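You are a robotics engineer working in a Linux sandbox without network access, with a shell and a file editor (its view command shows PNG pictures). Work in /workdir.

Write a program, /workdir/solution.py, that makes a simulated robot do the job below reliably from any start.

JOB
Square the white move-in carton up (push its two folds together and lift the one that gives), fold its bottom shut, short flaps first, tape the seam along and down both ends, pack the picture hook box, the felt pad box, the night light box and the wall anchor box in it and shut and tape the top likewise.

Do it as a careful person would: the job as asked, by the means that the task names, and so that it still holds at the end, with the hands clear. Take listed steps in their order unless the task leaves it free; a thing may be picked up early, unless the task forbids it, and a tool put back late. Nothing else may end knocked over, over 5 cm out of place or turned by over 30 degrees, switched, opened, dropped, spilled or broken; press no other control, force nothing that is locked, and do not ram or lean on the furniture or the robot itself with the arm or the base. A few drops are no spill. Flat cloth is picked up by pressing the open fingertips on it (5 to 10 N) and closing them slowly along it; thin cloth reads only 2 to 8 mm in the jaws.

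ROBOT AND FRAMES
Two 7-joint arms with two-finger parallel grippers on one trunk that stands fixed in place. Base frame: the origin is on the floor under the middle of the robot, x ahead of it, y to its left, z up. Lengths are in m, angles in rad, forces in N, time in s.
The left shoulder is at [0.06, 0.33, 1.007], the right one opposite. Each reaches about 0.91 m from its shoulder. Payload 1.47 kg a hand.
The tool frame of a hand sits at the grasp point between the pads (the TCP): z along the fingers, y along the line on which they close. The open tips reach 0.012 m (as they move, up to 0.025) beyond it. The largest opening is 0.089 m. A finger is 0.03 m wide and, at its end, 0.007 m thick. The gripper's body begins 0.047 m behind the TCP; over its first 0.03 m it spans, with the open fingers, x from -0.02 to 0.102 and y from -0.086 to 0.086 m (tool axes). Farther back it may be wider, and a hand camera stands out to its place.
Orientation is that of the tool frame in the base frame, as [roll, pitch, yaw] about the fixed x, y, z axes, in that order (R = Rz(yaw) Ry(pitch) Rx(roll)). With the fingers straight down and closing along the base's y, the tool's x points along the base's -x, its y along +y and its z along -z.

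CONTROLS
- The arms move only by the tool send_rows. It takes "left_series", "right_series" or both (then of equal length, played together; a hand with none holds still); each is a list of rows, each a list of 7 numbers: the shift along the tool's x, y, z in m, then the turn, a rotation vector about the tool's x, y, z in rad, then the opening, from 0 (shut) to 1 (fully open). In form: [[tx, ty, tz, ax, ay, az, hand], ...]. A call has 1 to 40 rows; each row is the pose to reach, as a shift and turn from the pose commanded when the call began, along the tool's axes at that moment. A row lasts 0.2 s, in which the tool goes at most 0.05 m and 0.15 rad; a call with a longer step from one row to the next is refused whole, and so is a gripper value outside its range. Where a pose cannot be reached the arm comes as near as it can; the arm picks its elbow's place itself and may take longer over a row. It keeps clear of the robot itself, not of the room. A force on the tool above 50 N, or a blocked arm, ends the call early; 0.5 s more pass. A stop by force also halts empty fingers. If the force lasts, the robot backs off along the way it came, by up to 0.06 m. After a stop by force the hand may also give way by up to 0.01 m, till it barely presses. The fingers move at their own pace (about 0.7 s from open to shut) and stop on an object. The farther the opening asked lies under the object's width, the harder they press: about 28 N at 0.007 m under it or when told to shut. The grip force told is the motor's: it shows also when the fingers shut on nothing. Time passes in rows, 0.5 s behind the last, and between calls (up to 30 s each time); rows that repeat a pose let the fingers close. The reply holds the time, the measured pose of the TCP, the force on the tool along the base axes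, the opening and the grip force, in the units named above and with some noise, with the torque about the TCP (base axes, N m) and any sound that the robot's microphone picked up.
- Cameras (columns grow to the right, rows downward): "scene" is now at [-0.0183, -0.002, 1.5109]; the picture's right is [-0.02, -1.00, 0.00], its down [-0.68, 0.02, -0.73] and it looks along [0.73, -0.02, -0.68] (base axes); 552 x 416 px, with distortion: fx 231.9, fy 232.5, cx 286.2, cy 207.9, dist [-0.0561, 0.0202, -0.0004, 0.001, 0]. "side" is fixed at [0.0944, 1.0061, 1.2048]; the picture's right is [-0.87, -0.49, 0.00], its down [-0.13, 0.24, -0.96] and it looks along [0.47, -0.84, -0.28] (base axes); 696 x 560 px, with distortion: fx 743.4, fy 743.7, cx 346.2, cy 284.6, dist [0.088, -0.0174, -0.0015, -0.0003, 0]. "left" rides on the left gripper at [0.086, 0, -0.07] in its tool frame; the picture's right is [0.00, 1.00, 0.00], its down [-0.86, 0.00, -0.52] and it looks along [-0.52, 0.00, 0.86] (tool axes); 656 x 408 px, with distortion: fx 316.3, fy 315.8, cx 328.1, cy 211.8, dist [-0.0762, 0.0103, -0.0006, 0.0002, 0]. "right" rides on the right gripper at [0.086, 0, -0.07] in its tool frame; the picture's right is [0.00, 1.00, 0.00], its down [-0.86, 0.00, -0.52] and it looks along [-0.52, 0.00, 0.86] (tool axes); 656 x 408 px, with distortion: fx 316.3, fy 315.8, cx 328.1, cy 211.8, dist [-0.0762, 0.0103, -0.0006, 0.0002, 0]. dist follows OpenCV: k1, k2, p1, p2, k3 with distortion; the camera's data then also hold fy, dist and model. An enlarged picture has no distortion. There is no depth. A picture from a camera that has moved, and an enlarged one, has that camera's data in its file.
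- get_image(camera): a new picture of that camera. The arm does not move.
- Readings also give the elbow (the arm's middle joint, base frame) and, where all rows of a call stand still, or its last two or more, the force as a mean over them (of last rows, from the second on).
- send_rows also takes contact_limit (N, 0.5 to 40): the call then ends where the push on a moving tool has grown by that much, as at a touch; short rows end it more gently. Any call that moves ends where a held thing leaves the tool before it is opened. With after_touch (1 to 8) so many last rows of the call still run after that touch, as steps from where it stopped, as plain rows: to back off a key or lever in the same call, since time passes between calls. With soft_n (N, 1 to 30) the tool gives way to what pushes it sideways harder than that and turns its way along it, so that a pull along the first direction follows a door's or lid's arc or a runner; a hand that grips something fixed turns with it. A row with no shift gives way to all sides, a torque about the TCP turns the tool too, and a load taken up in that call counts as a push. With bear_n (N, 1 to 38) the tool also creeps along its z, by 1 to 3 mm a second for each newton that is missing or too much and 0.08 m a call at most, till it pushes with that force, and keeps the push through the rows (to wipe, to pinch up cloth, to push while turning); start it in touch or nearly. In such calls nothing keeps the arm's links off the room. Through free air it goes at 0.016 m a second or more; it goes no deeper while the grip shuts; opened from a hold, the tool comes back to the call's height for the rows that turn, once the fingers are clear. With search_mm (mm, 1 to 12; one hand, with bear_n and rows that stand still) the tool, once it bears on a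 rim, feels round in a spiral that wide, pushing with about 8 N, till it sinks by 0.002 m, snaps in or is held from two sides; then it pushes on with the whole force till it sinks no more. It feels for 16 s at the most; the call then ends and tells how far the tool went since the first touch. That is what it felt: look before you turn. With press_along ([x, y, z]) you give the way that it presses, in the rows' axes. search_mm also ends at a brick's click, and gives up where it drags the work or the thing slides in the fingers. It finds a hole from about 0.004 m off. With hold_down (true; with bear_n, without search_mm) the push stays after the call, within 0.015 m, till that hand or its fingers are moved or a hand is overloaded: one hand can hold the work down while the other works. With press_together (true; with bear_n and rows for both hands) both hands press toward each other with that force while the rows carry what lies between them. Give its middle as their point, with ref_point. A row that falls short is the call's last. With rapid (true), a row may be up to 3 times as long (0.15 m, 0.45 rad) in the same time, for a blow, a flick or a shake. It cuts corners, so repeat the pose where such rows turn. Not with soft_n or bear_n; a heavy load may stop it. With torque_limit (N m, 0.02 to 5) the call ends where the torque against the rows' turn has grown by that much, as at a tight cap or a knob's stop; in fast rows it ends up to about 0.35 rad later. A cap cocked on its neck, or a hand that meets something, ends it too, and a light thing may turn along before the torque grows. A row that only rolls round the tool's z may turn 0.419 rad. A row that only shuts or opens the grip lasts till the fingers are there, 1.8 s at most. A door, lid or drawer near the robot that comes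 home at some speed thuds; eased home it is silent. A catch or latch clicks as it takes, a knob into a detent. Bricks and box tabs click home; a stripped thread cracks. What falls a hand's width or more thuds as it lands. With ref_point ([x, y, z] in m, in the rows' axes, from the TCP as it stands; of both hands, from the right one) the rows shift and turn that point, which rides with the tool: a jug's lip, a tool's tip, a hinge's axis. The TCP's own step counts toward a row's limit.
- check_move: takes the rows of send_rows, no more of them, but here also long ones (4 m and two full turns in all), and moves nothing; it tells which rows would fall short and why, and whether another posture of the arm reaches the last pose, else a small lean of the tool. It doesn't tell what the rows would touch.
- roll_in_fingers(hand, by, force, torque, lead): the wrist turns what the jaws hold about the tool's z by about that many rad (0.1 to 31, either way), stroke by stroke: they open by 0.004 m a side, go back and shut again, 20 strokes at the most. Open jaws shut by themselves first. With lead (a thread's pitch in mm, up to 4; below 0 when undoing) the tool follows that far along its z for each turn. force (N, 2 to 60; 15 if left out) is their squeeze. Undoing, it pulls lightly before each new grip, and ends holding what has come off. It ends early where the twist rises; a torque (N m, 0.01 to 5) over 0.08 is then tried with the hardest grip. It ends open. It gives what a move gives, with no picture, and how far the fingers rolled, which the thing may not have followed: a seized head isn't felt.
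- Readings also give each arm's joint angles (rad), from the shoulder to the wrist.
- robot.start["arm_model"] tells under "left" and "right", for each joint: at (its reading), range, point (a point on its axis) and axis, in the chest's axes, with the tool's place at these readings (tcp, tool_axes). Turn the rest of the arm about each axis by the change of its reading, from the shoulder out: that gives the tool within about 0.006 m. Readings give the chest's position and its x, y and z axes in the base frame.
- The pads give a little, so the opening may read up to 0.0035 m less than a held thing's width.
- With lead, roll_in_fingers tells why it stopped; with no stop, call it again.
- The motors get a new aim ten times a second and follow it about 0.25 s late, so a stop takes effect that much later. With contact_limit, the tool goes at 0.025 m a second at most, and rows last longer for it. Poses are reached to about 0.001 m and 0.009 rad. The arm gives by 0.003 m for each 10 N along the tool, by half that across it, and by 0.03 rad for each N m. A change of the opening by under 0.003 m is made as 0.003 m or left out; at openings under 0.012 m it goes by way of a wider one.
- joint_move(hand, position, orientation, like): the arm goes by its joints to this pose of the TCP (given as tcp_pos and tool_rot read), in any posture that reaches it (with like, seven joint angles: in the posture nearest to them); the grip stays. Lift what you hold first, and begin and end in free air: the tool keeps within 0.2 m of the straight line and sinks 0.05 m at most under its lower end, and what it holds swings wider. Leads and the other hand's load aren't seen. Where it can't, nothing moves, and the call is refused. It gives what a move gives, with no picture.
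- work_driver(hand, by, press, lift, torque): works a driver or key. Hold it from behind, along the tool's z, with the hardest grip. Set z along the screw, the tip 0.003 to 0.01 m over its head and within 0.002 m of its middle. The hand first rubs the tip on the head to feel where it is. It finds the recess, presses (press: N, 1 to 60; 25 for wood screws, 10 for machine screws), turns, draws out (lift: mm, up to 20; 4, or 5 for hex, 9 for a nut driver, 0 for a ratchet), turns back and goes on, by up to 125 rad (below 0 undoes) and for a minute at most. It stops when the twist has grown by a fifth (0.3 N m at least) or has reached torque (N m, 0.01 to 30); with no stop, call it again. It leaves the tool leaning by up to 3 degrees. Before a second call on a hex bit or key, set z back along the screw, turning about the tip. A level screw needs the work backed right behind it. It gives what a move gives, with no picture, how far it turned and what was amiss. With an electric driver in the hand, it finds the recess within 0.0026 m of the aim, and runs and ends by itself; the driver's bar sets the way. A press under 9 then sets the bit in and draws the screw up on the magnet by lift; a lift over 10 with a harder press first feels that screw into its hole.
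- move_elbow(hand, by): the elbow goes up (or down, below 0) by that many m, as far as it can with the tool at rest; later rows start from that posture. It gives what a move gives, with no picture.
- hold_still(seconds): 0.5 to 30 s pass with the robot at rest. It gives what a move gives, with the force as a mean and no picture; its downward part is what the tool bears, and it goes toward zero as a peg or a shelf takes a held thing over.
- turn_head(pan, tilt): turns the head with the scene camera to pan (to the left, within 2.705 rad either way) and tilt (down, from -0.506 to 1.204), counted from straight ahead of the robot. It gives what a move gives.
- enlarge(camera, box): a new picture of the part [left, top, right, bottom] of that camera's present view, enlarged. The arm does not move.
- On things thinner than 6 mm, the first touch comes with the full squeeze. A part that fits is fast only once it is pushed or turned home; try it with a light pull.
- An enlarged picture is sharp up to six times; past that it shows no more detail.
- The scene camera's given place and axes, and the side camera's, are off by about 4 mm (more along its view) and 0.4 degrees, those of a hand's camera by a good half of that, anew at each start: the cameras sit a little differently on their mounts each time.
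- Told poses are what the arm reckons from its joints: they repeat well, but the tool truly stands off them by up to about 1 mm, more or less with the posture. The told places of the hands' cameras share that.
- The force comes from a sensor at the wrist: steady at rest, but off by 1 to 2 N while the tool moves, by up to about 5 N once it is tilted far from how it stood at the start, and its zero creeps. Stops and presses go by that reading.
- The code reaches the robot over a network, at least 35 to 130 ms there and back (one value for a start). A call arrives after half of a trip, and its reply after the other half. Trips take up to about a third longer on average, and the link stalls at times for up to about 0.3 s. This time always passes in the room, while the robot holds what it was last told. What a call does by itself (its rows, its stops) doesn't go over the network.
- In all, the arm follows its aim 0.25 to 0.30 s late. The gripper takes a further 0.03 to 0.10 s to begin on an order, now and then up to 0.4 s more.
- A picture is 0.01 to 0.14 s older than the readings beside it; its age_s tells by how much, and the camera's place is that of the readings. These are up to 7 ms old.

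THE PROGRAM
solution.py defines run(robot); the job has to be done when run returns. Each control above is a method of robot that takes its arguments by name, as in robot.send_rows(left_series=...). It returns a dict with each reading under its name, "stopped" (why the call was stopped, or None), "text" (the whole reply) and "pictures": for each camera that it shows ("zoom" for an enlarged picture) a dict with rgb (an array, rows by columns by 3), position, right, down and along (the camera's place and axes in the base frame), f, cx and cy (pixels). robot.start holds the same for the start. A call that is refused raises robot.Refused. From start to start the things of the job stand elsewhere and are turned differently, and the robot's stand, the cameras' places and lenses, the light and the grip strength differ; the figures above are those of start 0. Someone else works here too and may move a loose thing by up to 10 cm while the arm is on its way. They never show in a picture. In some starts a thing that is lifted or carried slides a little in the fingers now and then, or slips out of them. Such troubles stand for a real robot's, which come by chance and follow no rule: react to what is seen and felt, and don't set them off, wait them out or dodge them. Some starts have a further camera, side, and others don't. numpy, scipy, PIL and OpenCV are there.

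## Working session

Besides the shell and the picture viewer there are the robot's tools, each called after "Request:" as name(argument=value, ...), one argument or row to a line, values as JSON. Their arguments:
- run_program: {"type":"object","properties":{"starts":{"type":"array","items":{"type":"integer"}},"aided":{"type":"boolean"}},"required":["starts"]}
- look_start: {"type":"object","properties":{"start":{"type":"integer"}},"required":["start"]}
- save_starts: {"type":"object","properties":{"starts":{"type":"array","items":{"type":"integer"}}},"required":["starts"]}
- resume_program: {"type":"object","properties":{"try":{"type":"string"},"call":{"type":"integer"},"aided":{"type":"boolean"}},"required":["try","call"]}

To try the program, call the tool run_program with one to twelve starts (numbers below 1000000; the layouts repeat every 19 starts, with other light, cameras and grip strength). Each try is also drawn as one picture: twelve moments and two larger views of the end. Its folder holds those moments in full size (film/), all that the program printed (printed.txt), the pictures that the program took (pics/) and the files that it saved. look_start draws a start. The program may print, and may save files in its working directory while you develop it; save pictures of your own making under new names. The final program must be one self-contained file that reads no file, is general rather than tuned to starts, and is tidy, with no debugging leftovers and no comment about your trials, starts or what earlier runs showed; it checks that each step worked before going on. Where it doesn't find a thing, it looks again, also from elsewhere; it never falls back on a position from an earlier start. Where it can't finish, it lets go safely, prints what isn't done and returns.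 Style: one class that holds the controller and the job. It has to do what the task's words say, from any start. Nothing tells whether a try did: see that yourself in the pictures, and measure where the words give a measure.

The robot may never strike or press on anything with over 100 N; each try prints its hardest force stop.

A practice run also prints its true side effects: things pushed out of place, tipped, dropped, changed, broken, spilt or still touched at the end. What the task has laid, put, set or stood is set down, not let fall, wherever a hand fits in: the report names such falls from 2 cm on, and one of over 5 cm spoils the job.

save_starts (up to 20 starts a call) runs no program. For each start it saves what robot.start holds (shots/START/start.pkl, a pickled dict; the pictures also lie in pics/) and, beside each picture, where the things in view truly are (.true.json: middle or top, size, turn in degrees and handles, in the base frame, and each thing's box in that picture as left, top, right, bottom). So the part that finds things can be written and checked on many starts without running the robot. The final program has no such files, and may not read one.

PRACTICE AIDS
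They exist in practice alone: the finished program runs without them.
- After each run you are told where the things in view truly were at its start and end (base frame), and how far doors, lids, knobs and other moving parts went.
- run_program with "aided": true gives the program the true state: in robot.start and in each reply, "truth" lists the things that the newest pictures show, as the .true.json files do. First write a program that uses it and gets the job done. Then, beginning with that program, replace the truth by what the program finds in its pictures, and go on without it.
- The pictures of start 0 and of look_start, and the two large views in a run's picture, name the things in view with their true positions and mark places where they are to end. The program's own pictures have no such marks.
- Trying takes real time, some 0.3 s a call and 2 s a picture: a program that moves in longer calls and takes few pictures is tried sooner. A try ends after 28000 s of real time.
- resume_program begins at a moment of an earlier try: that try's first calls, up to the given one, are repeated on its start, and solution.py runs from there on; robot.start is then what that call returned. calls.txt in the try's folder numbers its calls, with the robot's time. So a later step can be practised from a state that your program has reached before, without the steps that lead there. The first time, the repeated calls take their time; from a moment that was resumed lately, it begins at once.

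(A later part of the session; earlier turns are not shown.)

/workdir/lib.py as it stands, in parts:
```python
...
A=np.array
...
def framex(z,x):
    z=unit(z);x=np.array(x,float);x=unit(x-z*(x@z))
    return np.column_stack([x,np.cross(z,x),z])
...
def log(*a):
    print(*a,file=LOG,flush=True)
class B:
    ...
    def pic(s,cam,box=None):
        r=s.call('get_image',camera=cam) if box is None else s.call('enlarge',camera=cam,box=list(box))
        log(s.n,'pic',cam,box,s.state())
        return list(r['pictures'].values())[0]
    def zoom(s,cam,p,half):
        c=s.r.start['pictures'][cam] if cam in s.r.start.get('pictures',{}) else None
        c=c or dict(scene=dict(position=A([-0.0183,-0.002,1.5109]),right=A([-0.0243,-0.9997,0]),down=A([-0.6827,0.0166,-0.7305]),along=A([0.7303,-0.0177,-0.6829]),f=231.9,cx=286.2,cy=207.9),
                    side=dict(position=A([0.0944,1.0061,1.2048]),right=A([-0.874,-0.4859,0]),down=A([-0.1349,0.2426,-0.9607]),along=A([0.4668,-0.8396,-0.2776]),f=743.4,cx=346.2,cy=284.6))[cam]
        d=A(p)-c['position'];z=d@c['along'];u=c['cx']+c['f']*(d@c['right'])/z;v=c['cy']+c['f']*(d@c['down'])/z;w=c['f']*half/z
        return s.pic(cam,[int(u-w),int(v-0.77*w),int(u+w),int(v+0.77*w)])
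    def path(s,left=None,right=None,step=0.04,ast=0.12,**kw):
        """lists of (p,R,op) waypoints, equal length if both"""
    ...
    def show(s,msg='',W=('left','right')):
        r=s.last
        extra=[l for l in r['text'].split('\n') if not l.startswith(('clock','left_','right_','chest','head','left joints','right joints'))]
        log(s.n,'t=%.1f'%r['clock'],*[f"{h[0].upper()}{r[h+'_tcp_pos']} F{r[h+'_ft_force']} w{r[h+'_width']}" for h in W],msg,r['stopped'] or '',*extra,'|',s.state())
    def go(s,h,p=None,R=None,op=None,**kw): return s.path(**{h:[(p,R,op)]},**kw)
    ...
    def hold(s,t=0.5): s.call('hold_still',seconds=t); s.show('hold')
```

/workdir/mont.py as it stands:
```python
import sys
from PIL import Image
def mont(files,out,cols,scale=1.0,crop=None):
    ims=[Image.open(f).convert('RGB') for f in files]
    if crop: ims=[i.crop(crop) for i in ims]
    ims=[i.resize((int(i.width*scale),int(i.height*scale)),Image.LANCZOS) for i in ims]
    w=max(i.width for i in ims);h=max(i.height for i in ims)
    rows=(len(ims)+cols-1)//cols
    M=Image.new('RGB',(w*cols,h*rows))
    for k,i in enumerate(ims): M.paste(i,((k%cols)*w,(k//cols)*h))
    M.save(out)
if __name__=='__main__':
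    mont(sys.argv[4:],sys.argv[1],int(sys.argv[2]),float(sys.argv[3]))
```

Request:
run_program(
  starts=[12],
  aided=true,
)

```text
start 12: the program ran to its end; ended at 12 s after 12 calls; force stops 0; side effects: none; picture: runs/003_start12/film.png
truly, at the start (base frame, m): white move-in carton middle [0.59, -0.28, 0.742], turned -90.0 degrees; picture hook box middle [0.62, 0.228, 0.766], turned -90.0 degrees; white move-in carton inside top [0.545, -0.28, 0.818], turned -90.0 degrees; felt pad box middle [0.62, 0.112, 0.763], turned -90.0 degrees; night light box middle [0.72, 0.228, 0.768], turned -90.0 degrees; wall anchor box middle [0.72, 0.112, 0.765], turned -90.0 degrees; white move-in carton back bottom flap middle [0.501, -0.43, 0.751], turned to 0.0 degrees (shut 90.0, open 0.0); white move-in carton front bottom flap middle [0.501, -0.28, 0.742], turned to 0.0 degrees (shut 90.0, open 0.0); white move-in carton left bottom flap middle [0.505, -0.245, 0.748], turned to 0.0 degrees (shut 90.0, open 0.0); white move-in carton right bottom flap middle [0.505, -0.465, 0.744], turned to -0.0 degrees (shut 90.0, open 0.0); white move-in carton back wall middle [0.59, -0.43, 0.751], turned to 178.0 degrees (shut 90.0, open 0.0); white move-in carton left wall middle [0.59, -0.245, 0.748], turned to 2.0 degrees (shut 90.0, open 0.0); white move-in carton back top flap middle [0.679, -0.43, 0.751], turned to 0.0 degrees (shut 90.0, open 0.0); white move-in carton front top flap middle [0.679, -0.28, 0.742], turned to 0.0 degrees (shut 90.0, open 0.0); white move-in carton left top flap middle [0.675, -0.245, 0.748], turned to 0.0 degrees (shut 90.0, open 0.0); red tape gun middle [0.62, -0.625, 0.769], turned 0.0 degrees
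truly, at the end (base frame, m): white move-in carton middle [0.59, -0.28, 0.742], turned -90.0 degrees; picture hook box middle [0.62, 0.228, 0.766], turned -90.0 degrees; white move-in carton inside top [0.545, -0.28, 0.818], turned -90.0 degrees; felt pad box middle [0.62, 0.112, 0.763], turned -90.0 degrees; night light box middle [0.72, 0.228, 0.768], turned -90.0 degrees; wall anchor box middle [0.72, 0.112, 0.765], turned -90.0 degrees; red tape gun middle [0.62, -0.625, 0.769], turned 0.0 degrees; white move-in carton right wall middle [0.59, -0.465, 0.744], turned to 2.0 degrees (shut 90.0, open 0.0); white move-in carton back top flap middle [0.679, -0.43, 0.751], turned to 0.0 degrees (shut 90.0, open 0.0); white move-in carton back wall middle [0.59, -0.43, 0.751], turned to 178.0 degrees (shut 90.0, open 0.0); white move-in carton right bottom flap middle [0.505, -0.465, 0.744], turned to -0.0 degrees (shut 90.0, open 0.0); white move-in carton back bottom flap middle [0.501, -0.43, 0.751], turned to 0.0 degrees (shut 90.0, open 0.0); orange crew t-shirt middle [0.941, -0.761, 0.786], its own corners (two of the hem, then the upper outer ends) [[0.984, -0.663, 0.742], [0.965, -0.695, 0.741], [0.901, -0.665, 0.771], [0.915, -0.666, 0.744]], the middle of its top edge [0.92, -0.82, 0.819], 12% lying open; white move-in carton front top flap middle [0.679, -0.28, 0.742], turned to 0.0 degrees (shut 90.0, open 0.0); white move-in carton left top flap middle [0.675, -0.245, 0.748], turned to 0.0 degrees (shut 90.0, open 0.0); white move-in carton front bottom flap middle [0.501, -0.28, 0.742], turned to 0.0 degrees (shut 90.0, open 0.0)
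truly, parts that move: white move-in carton back bottom flap turns from 90 (shut) to 0 (open) degrees: 0 at the start, 0 to 0 on the way, 0 at the end; white move-in carton front bottom flap turns from 90 (shut) to 0 (open) degrees: 0 at the start, 0 to 0 on the way, 0 at the end; white move-in carton left bottom flap turns from 90 (shut) to 0 (open) degrees: 0 at the start, 0 to 0 on the way, 0 at the end; white move-in carton right bottom flap turns from 90 (shut) to 0 (open) degrees: -0 at the start, -0 to -0 on the way, -0 at the end; white move-in carton back wall turns from 90 (shut) to 0 (open) degrees: 178 at the start, 178 to 178 on the way, 178 at the end; white move-in carton left wall turns from 90 (shut) to 0 (open) degrees: 2 at the start, 2 to 2 on the way, 2 at the end; white move-in carton back top flap turns from 90 (shut) to 0 (open) degrees: 0 at the start, 0 to 0 on the way, 0 at the end; white move-in carton front top flap turns from 90 (shut) to 0 (open) degrees: 0 at the start, 0 to 0 on the way, 0 at the end
```

```bash
cd /workdir; cat > m.sh <<'EOF'
#!/bin/bash
# m.sh [cols] [scale] [glob-regex]: log + montage of the newest run's pictures
d=$(ls -d runs/* | sort | tail -1); echo $d
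[ -z "$NOLOG" ] && cut -c1-${W:-330} $d/log.txt | tail -${N:-60}
f=$(ls $d/pics/*.png | grep -v '/000_' | grep -E "${3:-.}")
[ -n "$f" ] && python3 mont.py v/a.png ${1:-3} ${2:-1} $f && echo $f | tr ' ' '\n' | xargs -n1 basename | tr '\n' ' '
EOF
chmod +x m.sh; ./m.sh 3 1
```

```text
runs/003_start12
1 t=1.4 R[0.5006, -0.5004, 1.0502] F[0.1, 0.4, 0.2] w0.0889   | C[0.59, -0.28, 0.742]y-90.0t0 kbf=0 ktf=0 kw=178 fbf=0 ftf=0 lbf=0 ltf=0 lw=2 rbf=-0 gun[0.62, -0.625, 0.769]y0.0t0
2 pic right None C[0.59, -0.28, 0.742]y-90.0t0 kbf=0 ktf=0 kw=178 fbf=0 ftf=0 lbf=0 ltf=0 lw=2 rbf=-0 gun[0.62, -0.625, 0.769]y0.0t0
{"name": "red tape gun", "centre": [0.62, -0.625, 0.769], "size": [0.307, 0.125, 0.058], "yaw": 0.0, "tilt": 0, "foot_top_z": [0.74, 0.798], "handles": [[0.526, -0.642, 0.769]]}
refused it found no way there; nothing moved
3 t=3.9 R[0.7017, -0.6224, 0.9043] F[1.2, 0.6, -0.7] w0.0889 jm  | C[0.59, -0.28, 0.742]y-90.0t0 kbf=0 ktf=0 kw=178 ftf=0 ltf=0 lw=2 rbf=-0 gun[0.62, -0.625, 0.769]y0.0t0
   q [-0.892, 0.768, 0.667, 1.37, -0.571, 0.878, 1.456]
4 pic right None C[0.59, -0.28, 0.742]y-90.0t0 kbf=0 ktf=0 kw=178 ftf=0 rbf=-0 rtf=-0 rw=2 gun[0.62, -0.625, 0.769]y0.0t0
5 pic right [200, 130, 456, 290] C[0.59, -0.28, 0.742]y-90.0t0 kbf=0 ktf=0 kw=178 ftf=0 rbf=-0 rtf=-0 rw=2 gun[0.62, -0.625, 0.769]y0.0t0
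{"name": "red tape gun", "centre": [0.62, -0.625, 0.769], "size": [0.307, 0.125, 0.058], "yaw": 0.0, "tilt": 0, "foot_top_z": [0.74, 0.798], "handles": [[0.526, -0.642, 0.769]]}
6 t=7.7 R[0.6953, -0.5219, 0.8886] F[1.7, 0.6, -1.2] w0.0889 jm  | C[0.59, -0.28, 0.742]y-90.0t0 kbf=0 ktf=0 kw=178 ftf=0 ltf=0 rbf=-0 rtf=-0 rw=2 gun[0.62, -0.625, 0.769]y0.0t0
   q [-0.744, 0.565, 0.565, 1.726, -0.794, 0.634, -1.25]
7 pic right None C[0.59, -0.28, 0.742]y-90.0t0 kbf=0 ktf=0 kw=178 ftf=0 ltf=0 lw=2 rbf=-0 rtf=-0 gun[0.62, -0.625, 0.769]y0.0t0
8 pic right [200, 130, 456, 290] C[0.59, -0.28, 0.742]y-90.0t0 kbf=0 ktf=0 kw=178 fbf=0 ftf=0 ltf=0 lw=2 rbf=-0 gun[0.62, -0.625, 0.769]y0.0t0
{"name": "red tape gun", "centre": [0.62, -0.625, 0.769], "size": [0.307, 0.125, 0.058], "yaw": 0.0, "tilt": 0, "foot_top_z": [0.74, 0.798], "handles": [[0.526, -0.642, 0.769]]}
9 t=11.8 R[0.6707, -0.643, 0.8717] F[1.6, 0.5, -0.7] w0.0889 jm  | C[0.59, -0.28, 0.742]y-90.0t0 kbf=0 ktf=0 kw=178 fbf=0 ftf=0 ltf=0 lw=2 rbf=-0 gun[0.62, -0.625, 0.769]y0.0t0
   q [-0.356, 0.742, -0.323, 1.358, 0.735, 1.007, 1.62]
10 pic right None C[0.59, -0.28, 0.742]y-90.0t0 kbf=0 ktf=0 kw=178 fbf=0 ftf=0 ltf=0 rbf=-0 rw=2 gun[0.62, -0.625, 0.769]y0.0t0
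11 pic right [200, 130, 456, 290] C[0.59, -0.28, 0.742]y-90.0t0 kbf=0 ktf=0 kw=178 fbf=0 ftf=0 ltf=0 rbf=-0 rw=2 gun[0.62, -0.625, 0.769]y0.0t0
{"name": "red tape gun", "centre": [0.62, -0.625, 0.769], "size": [0.307, 0.125, 0.058], "yaw": 0.0, "tilt": 0, "foot_top_z": [0.74, 0.798], "handles": [[0.526, -0.642, 0.769]]}
002_right.png 005_right.png 006_zoom.png 009_right.png 010_zoom.png 012_right.png 013_zoom.png 
```

View /workdir/v/a.png

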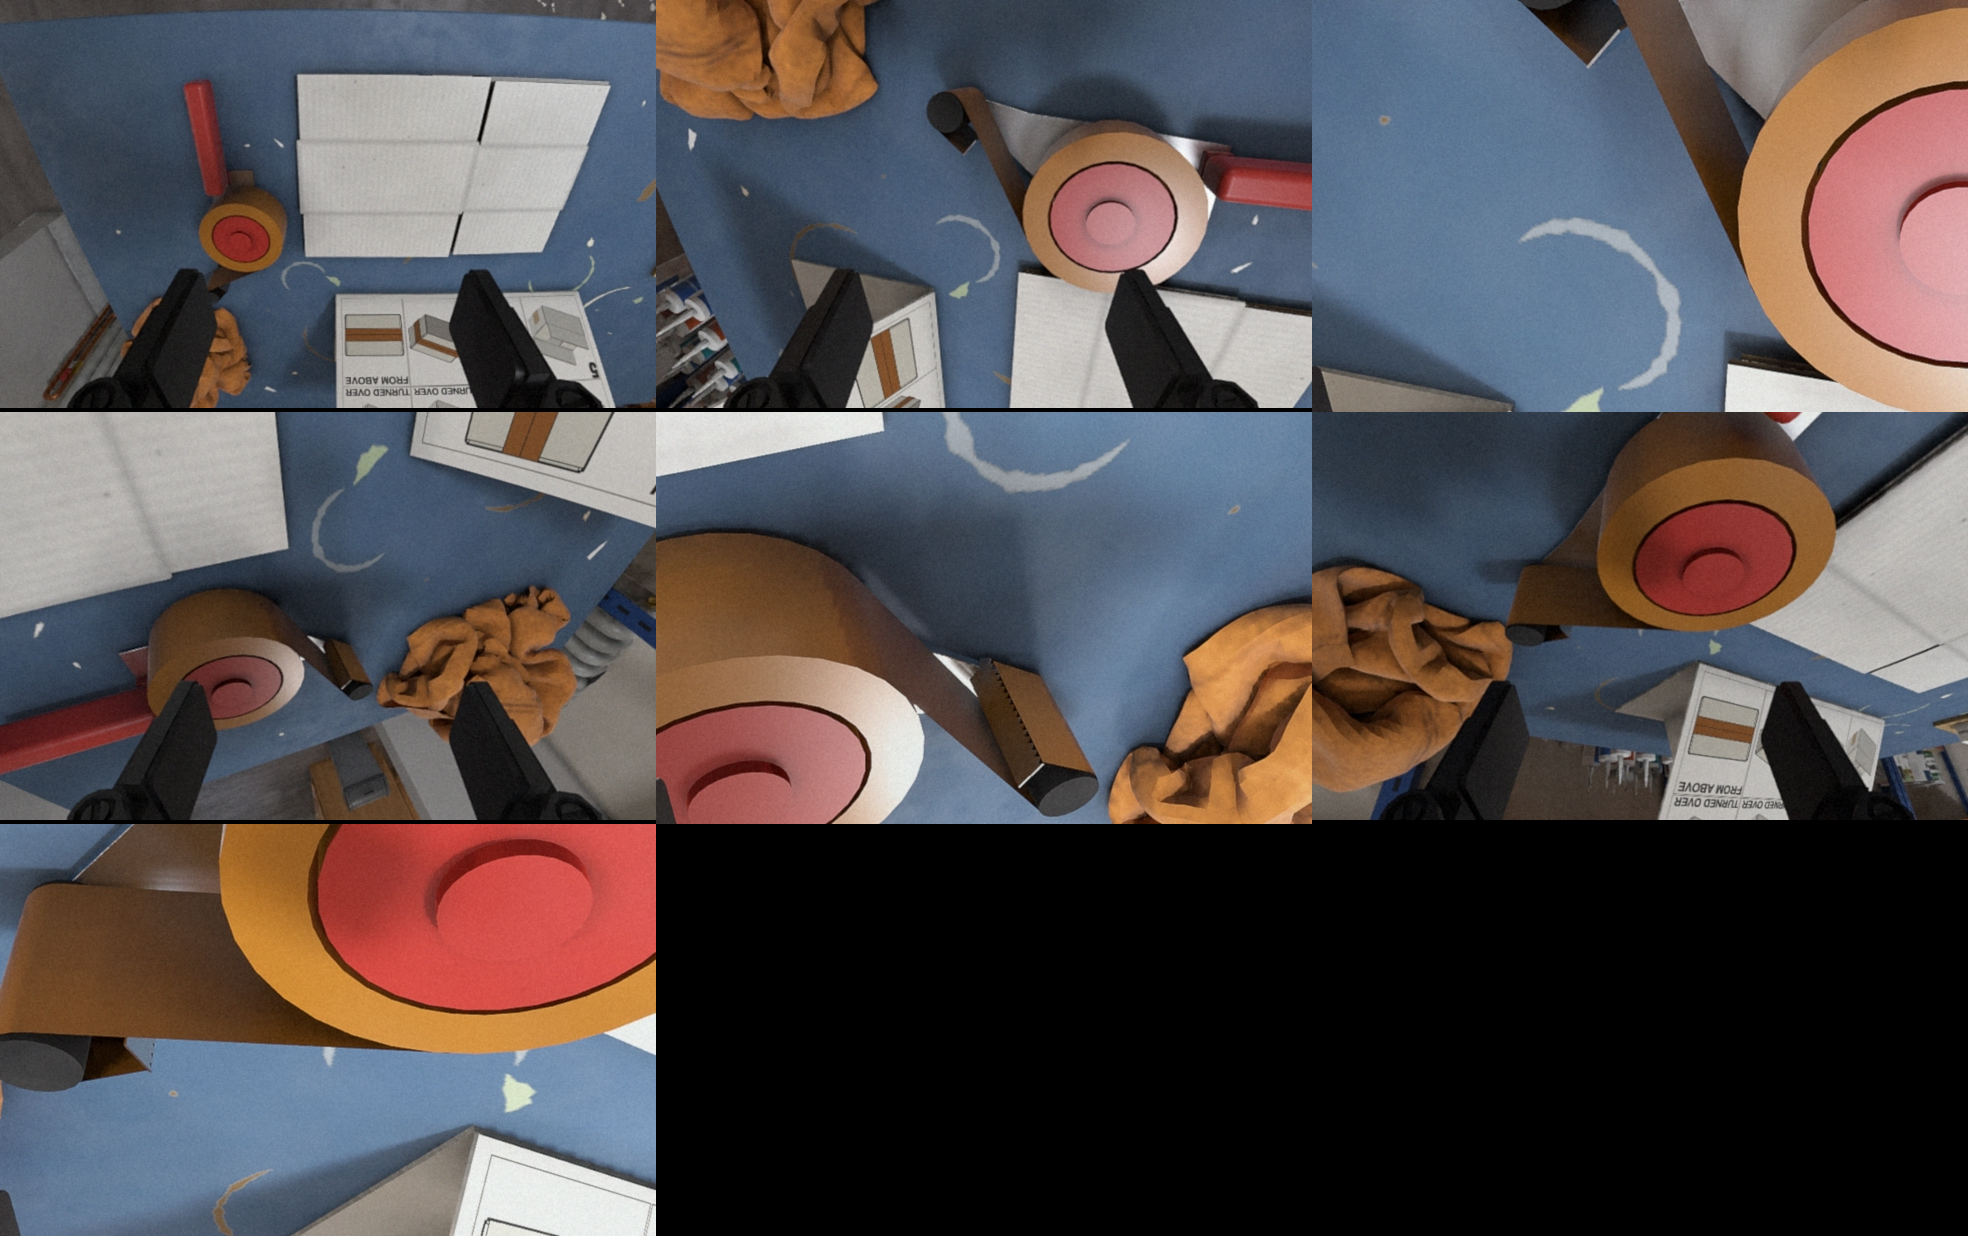

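```bash
cd /workdir; cat > cam.py <<'EOF'
import numpy as np, json, cv2
from PIL import Image
def load(p):
    p=p[:-4] if p.endswith('.png') else p
    c=json.load(open(p+'.json')); c={k:(np.array(v) if isinstance(v,list) else v) for k,v in c.items()}; c['rgb']=np.array(Image.open(p+'.png').convert('RGB')); return c
def proj(c,P):
    d=np.asarray(P,float)-c['position']; z=d@c['along']; x=d@c['right']/z; y=d@c['down']/z
    if 'dist' in c:
        k1,k2,p1,p2,k3=c['dist']; r=x*x+y*y; s=1+k1*r+k2*r*r+k3*r**3
        x,y=x*s+2*p1*x*y+p2*(r+2*x*x),y*s+p1*(r+2*y*y)+2*p2*x*y
    return np.stack([c['cx']+c['f']*x,c['cy']+c.get('fy',c['f'])*y],-1)
def ray(c,u,v):
    K=np.array([[c['f'],0,c['cx']],[0,c.get('fy',c['f']),c['cy']],[0,0,1]])
    x,y=cv2.undistortPoints(np.array([[[u,v]]],float),K,np.array(c.get('dist',np.zeros(5)),float))[0,0]
    d=c['along']+x*c['right']+y*c['down']; return d/np.linalg.norm(d)
def hit(c,u,v,z):
    d=ray(c,u,v); return c['position']+d*(z-c['position'][2])/d[2]
def tri(*obs):
    M=np.zeros((3,3));b=np.zeros(3)
    for c,u,v in obs:
        d=ray(c,u,v);Q=np.eye(3)-np.outer(d,d);M+=Q;b+=Q@c['position']
    return np.linalg.solve(M,b)
def ortho(c,z,x0,x1,y0,y1,res=0.0005,grid=0.01):
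    # image: up=+x, left=+y
    xs=np.arange(x1,x0,-res);ys=np.arange(y1,y0,-res)
    X,Y=np.meshgrid(xs,ys,indexing='ij');uv=proj(c,np.stack([X,Y,np.full_like(X,z)],-1)).astype(np.float32)
    im=cv2.remap(c['rgb'],uv[...,0],uv[...,1],cv2.INTER_CUBIC)
    if grid:
        for x in np.arange(np.ceil(x0/grid),x1/grid)*grid:
            r=int((x1-x)/res); cv2.putText(im,'%.2f'%x,(0,r),0,0.35,(255,255,0),1)
            for y in np.arange(np.ceil(y0/grid),y1/grid)*grid: cv2.circle(im,(int((y1-y)/res),r),1,(0,255,0),-1)
        for y in np.arange(np.ceil(y0/grid),y1/grid)[::2]*grid: cv2.putText(im,'%.2f'%y,(int((y1-y)/res)-18,12),0,0.35,(255,255,0),1)
    return im
EOF
python3 -c "
from cam import *
d='runs/003_start12/pics/'
ims=[ortho(load(d+n),z,0.46,0.79,-0.71,-0.54,0.0004) for n,z in (('005_right',0.795),('005_right',0.742),('009_right',0.795),('002_right',0.78))]
Image.fromarray(np.hstack(ims)).save('v/a.png')
c=load(d+'010_zoom'); 
for n,(u,v) in dict(bladetip=(1019-656,787-412),bladeroot=(1046-656,764-412),roller=(1066-656,796-412)).items(): print(n,hit(c,u,v,0.795))
c2=load(d+'013_zoom')
print(tri((c,1019-656,787-412),(c2,151,1071-824)),tri((c,1066-656,796-412),(c2,36,1063-824),(load(d+'005_right'),945-656,112)))
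"
```

```text
bladetip [ 0.74364809 -0.66239041  0.795     ]
bladeroot [ 0.75336262 -0.65319102  0.795     ]
roller [ 0.76307757 -0.6795422   0.795     ]
[ 0.74025178 -0.65053806  0.80122272] [ 0.75942214 -0.6744749   0.79645647]
```

View /workdir/v/a.png

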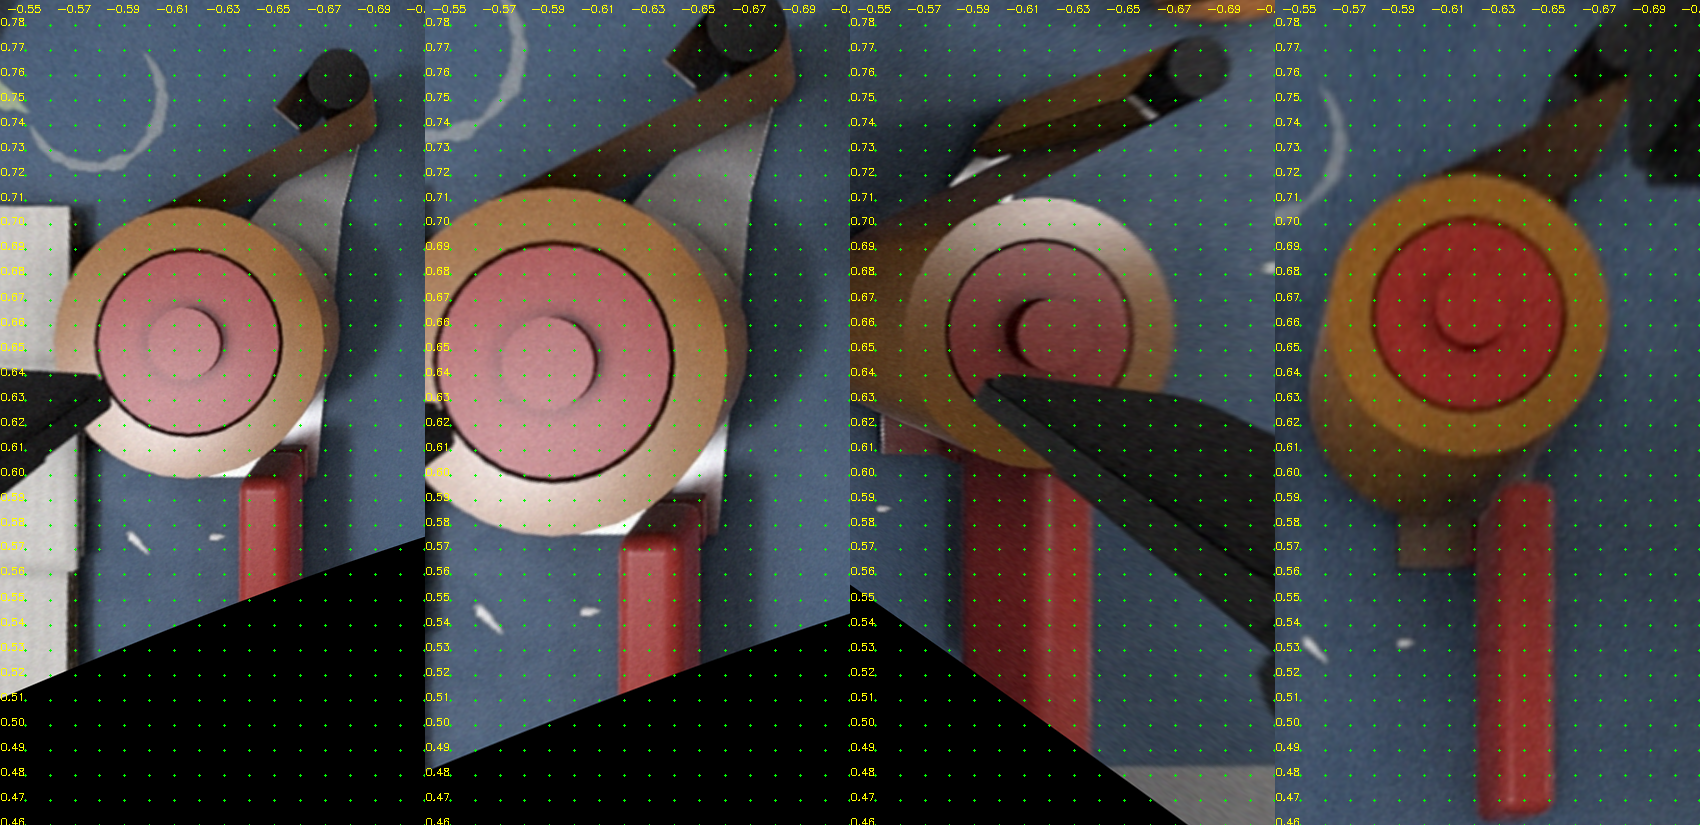

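```bash
cd /workdir
cat > e.py <<'EOF'
def run(robot):
    b=B(robot)
    b.pic('scene')
    cx,cy=0.59,-0.23
    yl=cy+0.11; yr=cy-0.26
    tl=25
    zl=A([0,-math.sin(math.radians(tl)),-math.cos(math.radians(tl))])
    RL=framex(zl,[-1,0,0]); RR=framex([0,0,-1],[-1,0,0])
    def tip(p,R): return A(p)-R[:,2]*0.025
    b.path(left=[(tip([cx,yl+0.02,0.80],RL),RL,0)],right=[(tip([cx-0.03,yr-0.02,0.85],RR),RR,0)])
    b.path(left=[(tip([cx,yl+0.02,0.755],RL),RL,0)],right=[(tip([cx-0.03,yr-0.02,0.755],RR),RR,0)])
    b.go('left',tip([cx,yl+0.02,0.73],RL),contact_limit=3,step=0.002)
    b.go('right',tip([cx-0.03,yr-0.02,0.73],RR),contact_limit=3,step=0.002)
    b.zoom('scene',[cx,cy-0.05,0.78],0.3)
    b.zoom('side',[cx,cy-0.05,0.78],0.22)
    b.pic('left');b.pic('right')
EOF
cat lib.py e.py > solution.py
```

```text
(no output)
```

Request:
run_program(
  starts=[1],
  aided=true,
)

```text
start 1: the program ran to its end; ended at 12 s after 9 calls; force stops 0; side effects: none; picture: runs/004_start1/film.png
truly, at the start (base frame, m): picture hook box middle [0.652, 0.213, 0.766], turned -79.0 degrees; white move-in carton inside top [0.545, -0.23, 0.818], turned -90.0 degrees; felt pad box middle [0.674, 0.099, 0.763], turned -79.0 degrees; night light box middle [0.75, 0.233, 0.768], turned -79.0 degrees; wall anchor box middle [0.772, 0.119, 0.765], turned -79.0 degrees; white move-in carton left bottom flap middle [0.505, -0.195, 0.748], turned to 0.0 degrees (shut 90.0, open 0.0); white move-in carton front bottom flap middle [0.501, -0.23, 0.742], turned to 0.0 degrees (shut 90.0, open 0.0); white move-in carton left wall middle [0.59, -0.195, 0.748], turned to 2.0 degrees (shut 90.0, open 0.0); white move-in carton back bottom flap middle [0.501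, -0.38, 0.751], turned to 0.0 degrees (shut 90.0, open 0.0); white move-in carton right bottom flap middle [0.505, -0.415, 0.744], turned to -0.0 degrees (shut 90.0, open 0.0); white move-in carton back wall middle [0.59, -0.38, 0.751], turned to 178.0 degrees (shut 90.0, open 0.0); white move-in carton left top flap middle [0.675, -0.195, 0.748], turned to 0.0 degrees (shut 90.0, open 0.0); white move-in carton front top flap middle [0.679, -0.23, 0.742], turned to 0.0 degrees (shut 90.0, open 0.0); white move-in carton right wall middle [0.59, -0.415, 0.744], turned to 2.0 degrees (shut 90.0, open 0.0); white move-in carton back top flap middle [0.679, -0.38, 0.751], turned to 0.0 degrees (shut 90.0, open 0.0); white move-in carton right top flap middle [0.675, -0.415, 0.744], turned to -0.0 degrees (shut 90.0, open 0.0)
truly, at the end (base frame, m): white move-in carton middle [0.59, -0.23, 0.742], turned -90.0 degrees; picture hook box middle [0.652, 0.213, 0.766], turned -79.0 degrees; white move-in carton inside top [0.545, -0.23, 0.818], turned -90.0 degrees; felt pad box middle [0.674, 0.099, 0.763], turned -79.0 degrees; night light box middle [0.75, 0.233, 0.768], turned -79.0 degrees; wall anchor box middle [0.772, 0.119, 0.765], turned -79.0 degrees; white move-in carton right wall middle [0.59, -0.415, 0.744], turned to 2.0 degrees (shut 90.0, open 0.0); red tape gun middle [0.619, -0.575, 0.769], turned 0.0 degrees; white move-in carton left wall middle [0.59, -0.195, 0.748], turned to 2.0 degrees (shut 90.0, open 0.0); white move-in carton right bottom flap middle [0.505, -0.415, 0.744], turned to -0.0 degrees (shut 90.0, open 0.0); white move-in carton back wall middle [0.59, -0.38, 0.751], turned to 178.0 degrees (shut 90.0, open 0.0); white move-in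 carton left bottom flap middle [0.505, -0.195, 0.748], turned to 0.0 degrees (shut 90.0, open 0.0); white move-in carton left top flap middle [0.675, -0.195, 0.748], turned to 0.0 degrees (shut 90.0, open 0.0); white move-in carton back bottom flap middle [0.501, -0.38, 0.751], turned to 0.0 degrees (shut 90.0, open 0.0); white move-in carton right top flap middle [0.675, -0.415, 0.744], turned to -0.0 degrees (shut 90.0, open 0.0); white move-in carton front bottom flap middle [0.501, -0.23, 0.742], turned to 0.0 degrees (shut 90.0, open 0.0)
truly, parts that move: white move-in carton left bottom flap turns from 90 (shut) to 0 (open) degrees: 0 at the start, 0 to 0 on the way, 0 at the end; white move-in carton front bottom flap turns from 90 (shut) to 0 (open) degrees: 0 at the start, 0 to 0 on the way, 0 at the end; white move-in carton left wall turns from 90 (shut) to 0 (open) degrees: 2 at the start, 2 to 2 on the way, 2 at the end; white move-in carton back bottom flap turns from 90 (shut) to 0 (open) degrees: 0 at the start, 0 to 0 on the way, 0 at the end; white move-in carton right bottom flap turns from 90 (shut) to 0 (open) degrees: -0 at the start, -0 to -0 on the way, -0 at the end; white move-in carton back wall turns from 90 (shut) to 0 (open) degrees: 178 at the start, 178 to 178 on the way, 178 at the end; white move-in carton left top flap turns from 90 (shut) to 0 (open) degrees: 0 at the start, 0 to 0 on the way, 0 at the end; white move-in carton front top flap turns from 90 (shut) to 0 (open) degrees: 0 at the start, 0 to 0 on the way, 0 at the end
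```

```bash
cd /workdir; ./m.sh 3 1
```

```text
runs/004_start1
1 pic scene None kbf=0 ktf=0 kw=178 fbf=0 ftf=0 lbf=0 ltf=0 lw=2 rbf=-0 rtf=-0 rw=2
2 t=4.8 L[0.59, -0.0895, 0.8235] F[-0.2, 0.8, -0.6] w0.0 R[0.5603, -0.5093, 0.8752] F[0.0, 0.2, 0.2] w0.0   | kbf=0 kw=178 fbf=0 ftf=0 lbf=0 ltf=0 lw=2 rbf=-0 rtf=-0 rw=2 gun[0.619, -0.575, 0.769]y0.0t0
3 t=6.0 L[0.5904, -0.0889, 0.7786] F[0.1, 0.8, -0.7] w0.0 R[0.5602, -0.5092, 0.7799] F[0.0, 0.2, 0.1] w0.0   | kbf=0 kw=178 fbf=0 ftf=0 lbf=0 ltf=0 lw=2 rbf=-0 rtf=-0 rw=2 gun[0.619, -0.575, 0.769]y0.0t0
4 t=8.5 L[0.5897, -0.0896, 0.7645] F[-0.2, 0.5, 0.1] w0.0  left OFF 0.0118 0.004 stopped in row 10 (left hand): the force on the tool changed by as much as was asked; the commanded pose now lies on the row's line, as far along as the tool got stopped in row 10 (left hand): the force on the tool changed by as much as was asked; t
5 t=11.2 R[0.5601, -0.51, 0.7645] F[0.0, 0.1, 0.4] w0.0  right OFF 0.0095 0.001 stopped in row 11 (right hand): the force on the tool changed by as much as was asked; the commanded pose now lies on the row's line, as far along as the tool got stopped in row 11 (right hand): the force on the tool changed by as much as was asked; 
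6 pic scene [277, 134, 464, 277] C[0.59, -0.23, 0.742]y-90.0t0 kbf=0 kw=178 fbf=0 lbf=0 ltf=0 lw=2 rbf=-0 rtf=-0 rw=2 gun[0.619, -0.575, 0.769]y0.0t0
7 pic side [223, 221, 601, 512] C[0.59, -0.23, 0.742]y-90.0t0 kbf=0 kw=178 fbf=0 lbf=0 ltf=0 lw=2 rbf=-0 rtf=-0 rw=2 gun[0.619, -0.575, 0.769]y0.0t0
8 pic left None C[0.59, -0.23, 0.742]y-90.0t0 kbf=0 kw=178 fbf=0 lbf=0 ltf=0 lw=2 rbf=-0 rtf=-0 rw=2 gun[0.619, -0.575, 0.769]y0.0t0
9 pic right None C[0.59, -0.23, 0.742]y-90.0t0 kbf=0 kw=178 fbf=0 lbf=0 ltf=0 lw=2 rbf=-0 rtf=-0 rw=2 gun[0.619, -0.575, 0.769]y0.0t0
001_scene.png 008_zoom.png 009_zoom.png 010_left.png 011_right.png 
```

View /workdir/v/a.png

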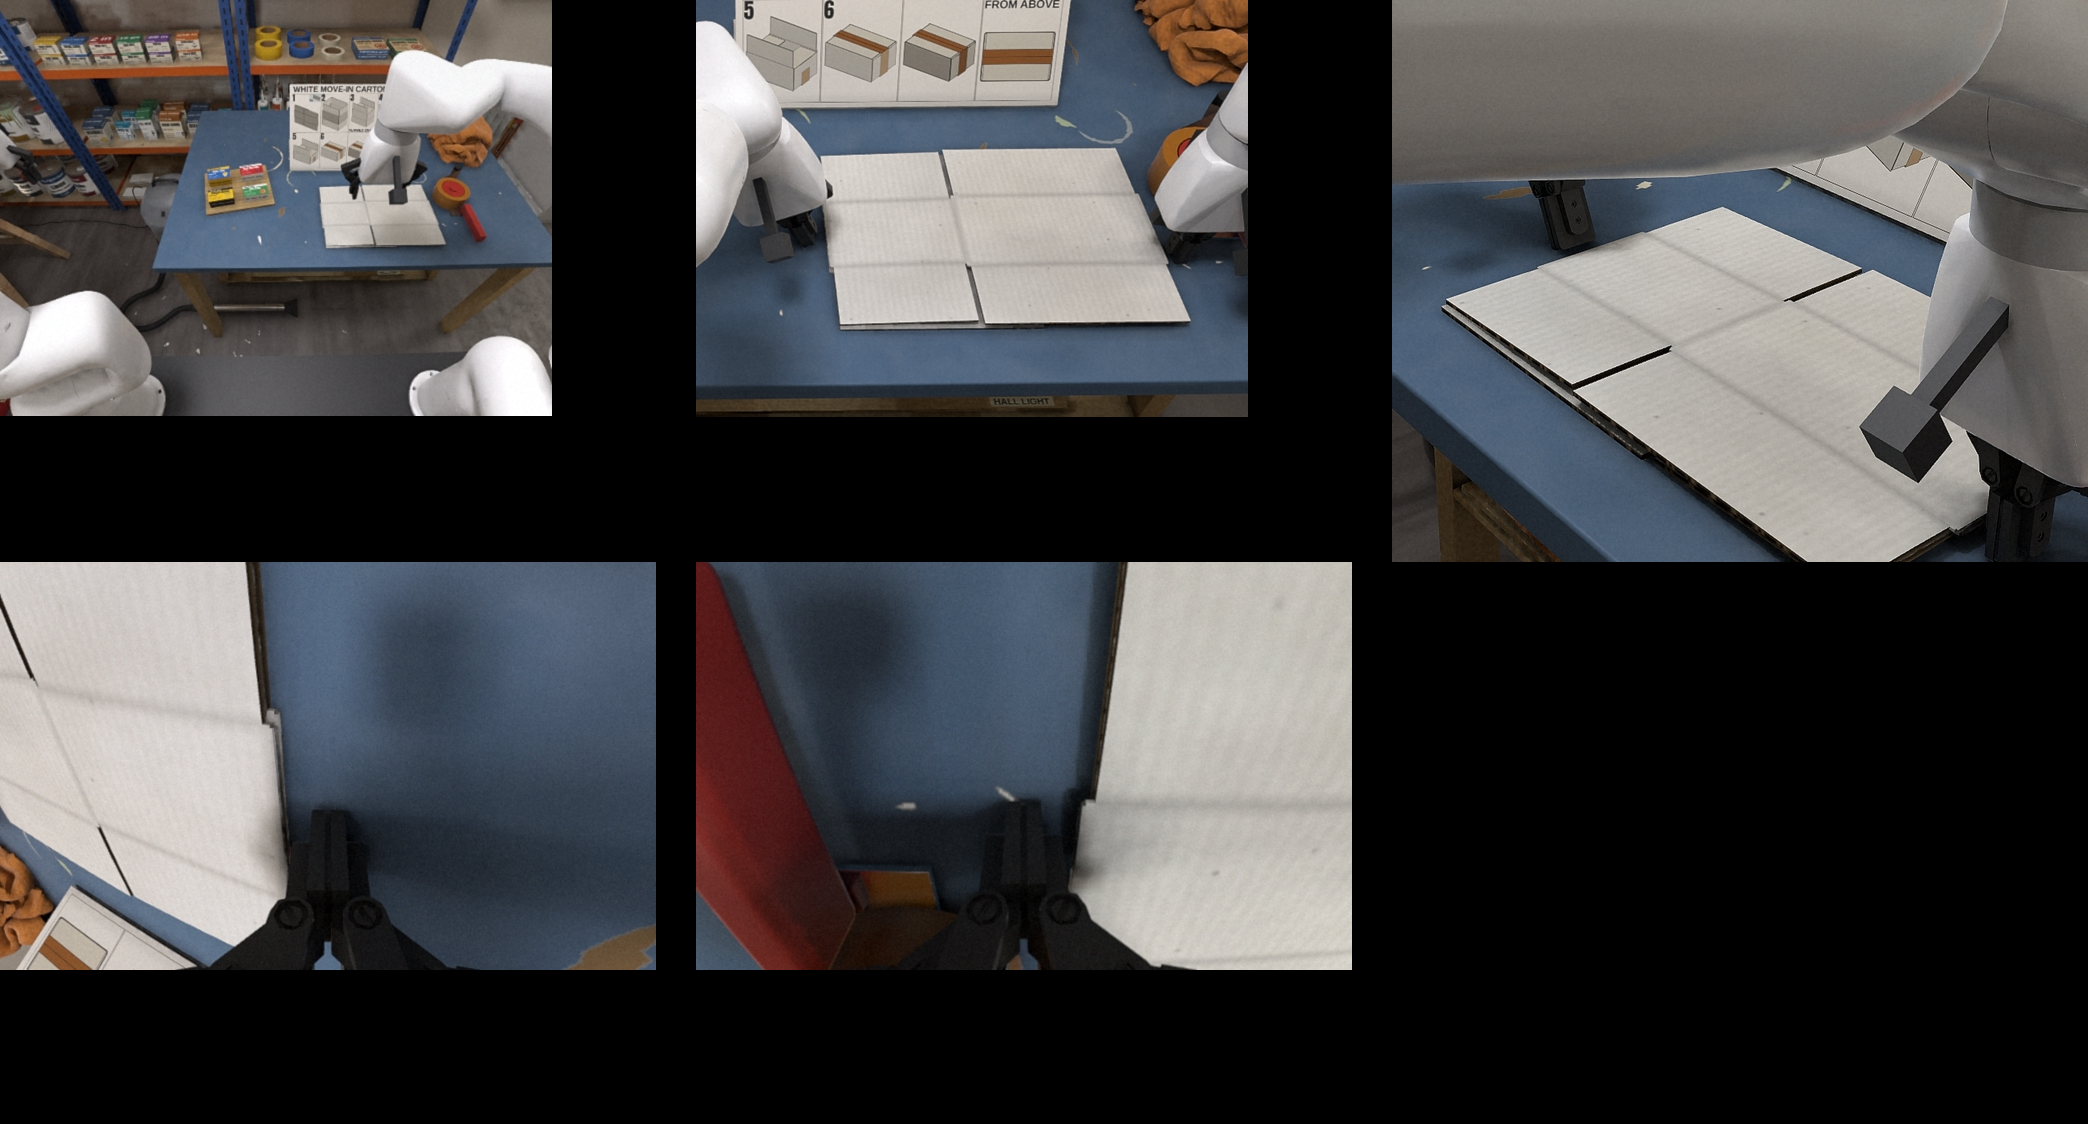

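```bash
cd /workdir; python3 - <<'EOF'
s=open('lib.py').read()
s=s.replace("msg,r['stopped'] or '',*extra,","msg,*[e[:90] for e in extra],")
s=s.replace("def run(","def run(")
s+='''
def tip(p,R): return A(p,float)-R[:,2]*0.0245
def sind(a): return math.sin(math.radians(a))
def cosd(a): return math.cos(math.radians(a))
DOWN=framex([0,0,-1],[-1,0,0])
'''
open('lib.py','w').write(s)
EOF
cat > e.py <<'EOF'
def run(robot):
    b=B(robot)
    cx,cy=0.59,-0.23
    yl=cy+0.11; yr=cy-0.26
    RL=b.cmd['left'][1]; RR=DOWN
    b.path(left=[([cx,-0.0895-0.012,0.7655],RL,0)],right=[([cx-0.03,-0.50,0.7655],RR,0)])
    b.go('right',[cx-0.02,-0.50,0.7655])
    b.go('right',[cx-0.02,-0.48,0.7655],contact_limit=6,step=0.002)
    b.hold()
    p0=b.cmd['right'][0]
    def arc(a): return p0+[0,0.15*(cosd(2)-cosd(a))+0.001,0.15*(sind(a)-sind(2))]
    for lo,hi in((2,6),(6,12),(12,24),(24,45),(45,70),(70,90)):
        b.path(right=[(arc(a)-[0,0,0.01*max(0,a-30)/60],) for a in np.linspace(lo,hi,6)[1:]])
    b.zoom('scene',[cx,cy-0.05,0.8],0.3)
    b.path(right=[(arc(a)-[0,0.01,0.01],) for a in np.linspace(90,50,8)])
    b.go('right',b.cmd['right'][0]+[0,-0.06,0.05])
    b.hold(2);b.hold(10)
    b.zoom('scene',[cx,cy-0.05,0.8],0.3)
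EOF
cat lib.py e.py > solution.py
```

```text
(no output)
```

Request:
resume_program(
  try="004_start1",
  call=9,
  aided=true,
)

```text
start 1: the program ran to its end; ended at 42 s after 16 calls; force stops 1, the hardest at 55 N; side effects: none; picture: runs/005_start1/film.png
truly, at the start (base frame, m): picture hook box middle [0.652, 0.213, 0.766], turned -79.0 degrees; white move-in carton inside top [0.545, -0.23, 0.818], turned -90.0 degrees; felt pad box middle [0.674, 0.099, 0.763], turned -79.0 degrees; night light box middle [0.75, 0.233, 0.768], turned -79.0 degrees; wall anchor box middle [0.772, 0.119, 0.765], turned -79.0 degrees; white move-in carton left bottom flap middle [0.505, -0.195, 0.748], turned to 0.0 degrees (shut 90.0, open 0.0); white move-in carton front bottom flap middle [0.501, -0.23, 0.742], turned to 0.0 degrees (shut 90.0, open 0.0); white move-in carton left wall middle [0.59, -0.195, 0.748], turned to 2.0 degrees (shut 90.0, open 0.0); white move-in carton back bottom flap middle [0.501, -0.38, 0.751], turned to 0.0 degrees (shut 90.0, open 0.0); white move-in carton right bottom flap middle [0.505, -0.415, 0.744], turned to -0.0 degrees (shut 90.0, open 0.0); white move-in carton back wall middle [0.59, -0.38, 0.751], turned to 178.0 degrees (shut 90.0, open 0.0); white move-in carton left top flap middle [0.675, -0.195, 0.748], turned to 0.0 degrees (shut 90.0, open 0.0); white move-in carton front top flap middle [0.679, -0.23, 0.742], turned to 0.0 degrees (shut 90.0, open 0.0); white move-in carton right wall middle [0.59, -0.415, 0.744], turned to 2.0 degrees (shut 90.0, open 0.0); white move-in carton back top flap middle [0.679, -0.38, 0.751], turned to 0.0 degrees (shut 90.0, open 0.0); white move-in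 carton right top flap middle [0.675, -0.415, 0.744], turned to -0.0 degrees (shut 90.0, open 0.0)
truly, at the end (base frame, m): white move-in carton middle [0.595, -0.226, 0.742], turned -92.0 degrees; picture hook box middle [0.652, 0.213, 0.766], turned -79.0 degrees; white move-in carton inside top [0.551, -0.224, 0.818], turned -92.0 degrees; felt pad box middle [0.674, 0.099, 0.763], turned -79.0 degrees; night light box middle [0.75, 0.233, 0.768], turned -79.0 degrees; wall anchor box middle [0.772, 0.119, 0.765], turned -79.0 degrees; white move-in carton left wall middle [0.597, -0.172, 0.793], turned to 40.0 degrees (shut 90.0, open 0.0); white move-in carton left bottom flap middle [0.512, -0.169, 0.793], turned to 0.0 degrees (shut 90.0, open 0.0); white move-in carton left top flap middle [0.682, -0.175, 0.793], turned to 0.0 degrees (shut 90.0, open 0.0); white move-in carton front bottom flap middle [0.506, -0.223, 0.742], turned to 0.1 degrees (shut 90.0, open 0.0); white move-in carton front top flap middle [0.684, -0.229, 0.742], turned to 0.1 degrees (shut 90.0, open 0.0); white move-in carton back wall middle [0.591, -0.34, 0.842], turned to 140.0 degrees (shut 90.0, open 0.0); white move-in carton right wall middle [0.59, -0.394, 0.791], turned to 40.0 degrees (shut 90.0, open 0.0); white move-in carton back bottom flap middle [0.503, -0.337, 0.842], turned to 0.0 degrees (shut 90.0, open 0.0); white move-in carton right bottom flap middle [0.505, -0.391, 0.79], turned to -0.0 degrees (shut 90.0, open 0.0); white move-in carton back top flap middle [0.68, -0.343, 0.842], turned to 0.0 degrees (shut 90.0, open 0.0)
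truly, parts that move: white move-in carton left bottom flap turns from 90 (shut) to 0 (open) degrees: 0 at the start, 0 to 0 on the way, 0 at the end; white move-in carton front bottom flap turns from 90 (shut) to 0 (open) degrees: 0 at the start, 0 to 0.1 on the way, 0.1 at the end; white move-in carton left wall turns from 90 (shut) to 0 (open) degrees: 2 at the start, 2 to 94.2 on the way, 40 at the end; white move-in carton back bottom flap turns from 90 (shut) to 0 (open) degrees: 0 at the start, 0 to 0 on the way, 0 at the end; white move-in carton right bottom flap turns from 90 (shut) to 0 (open) degrees: -0 at the start, -0 to -0 on the way, -0 at the end; white move-in carton back wall turns from 90 (shut) to 0 (open) degrees: 178 at the start, 85.9 to 178 on the way, 140 at the end; white move-in carton left top flap turns from 90 (shut) to 0 (open) degrees: 0 at the start, 0 to 0 on the way, 0 at the end; white move-in carton front top flap turns from 90 (shut) to 0 (open) degrees: 0 at the start, 0 to 0.1 on the way, 0.1 at the end
```

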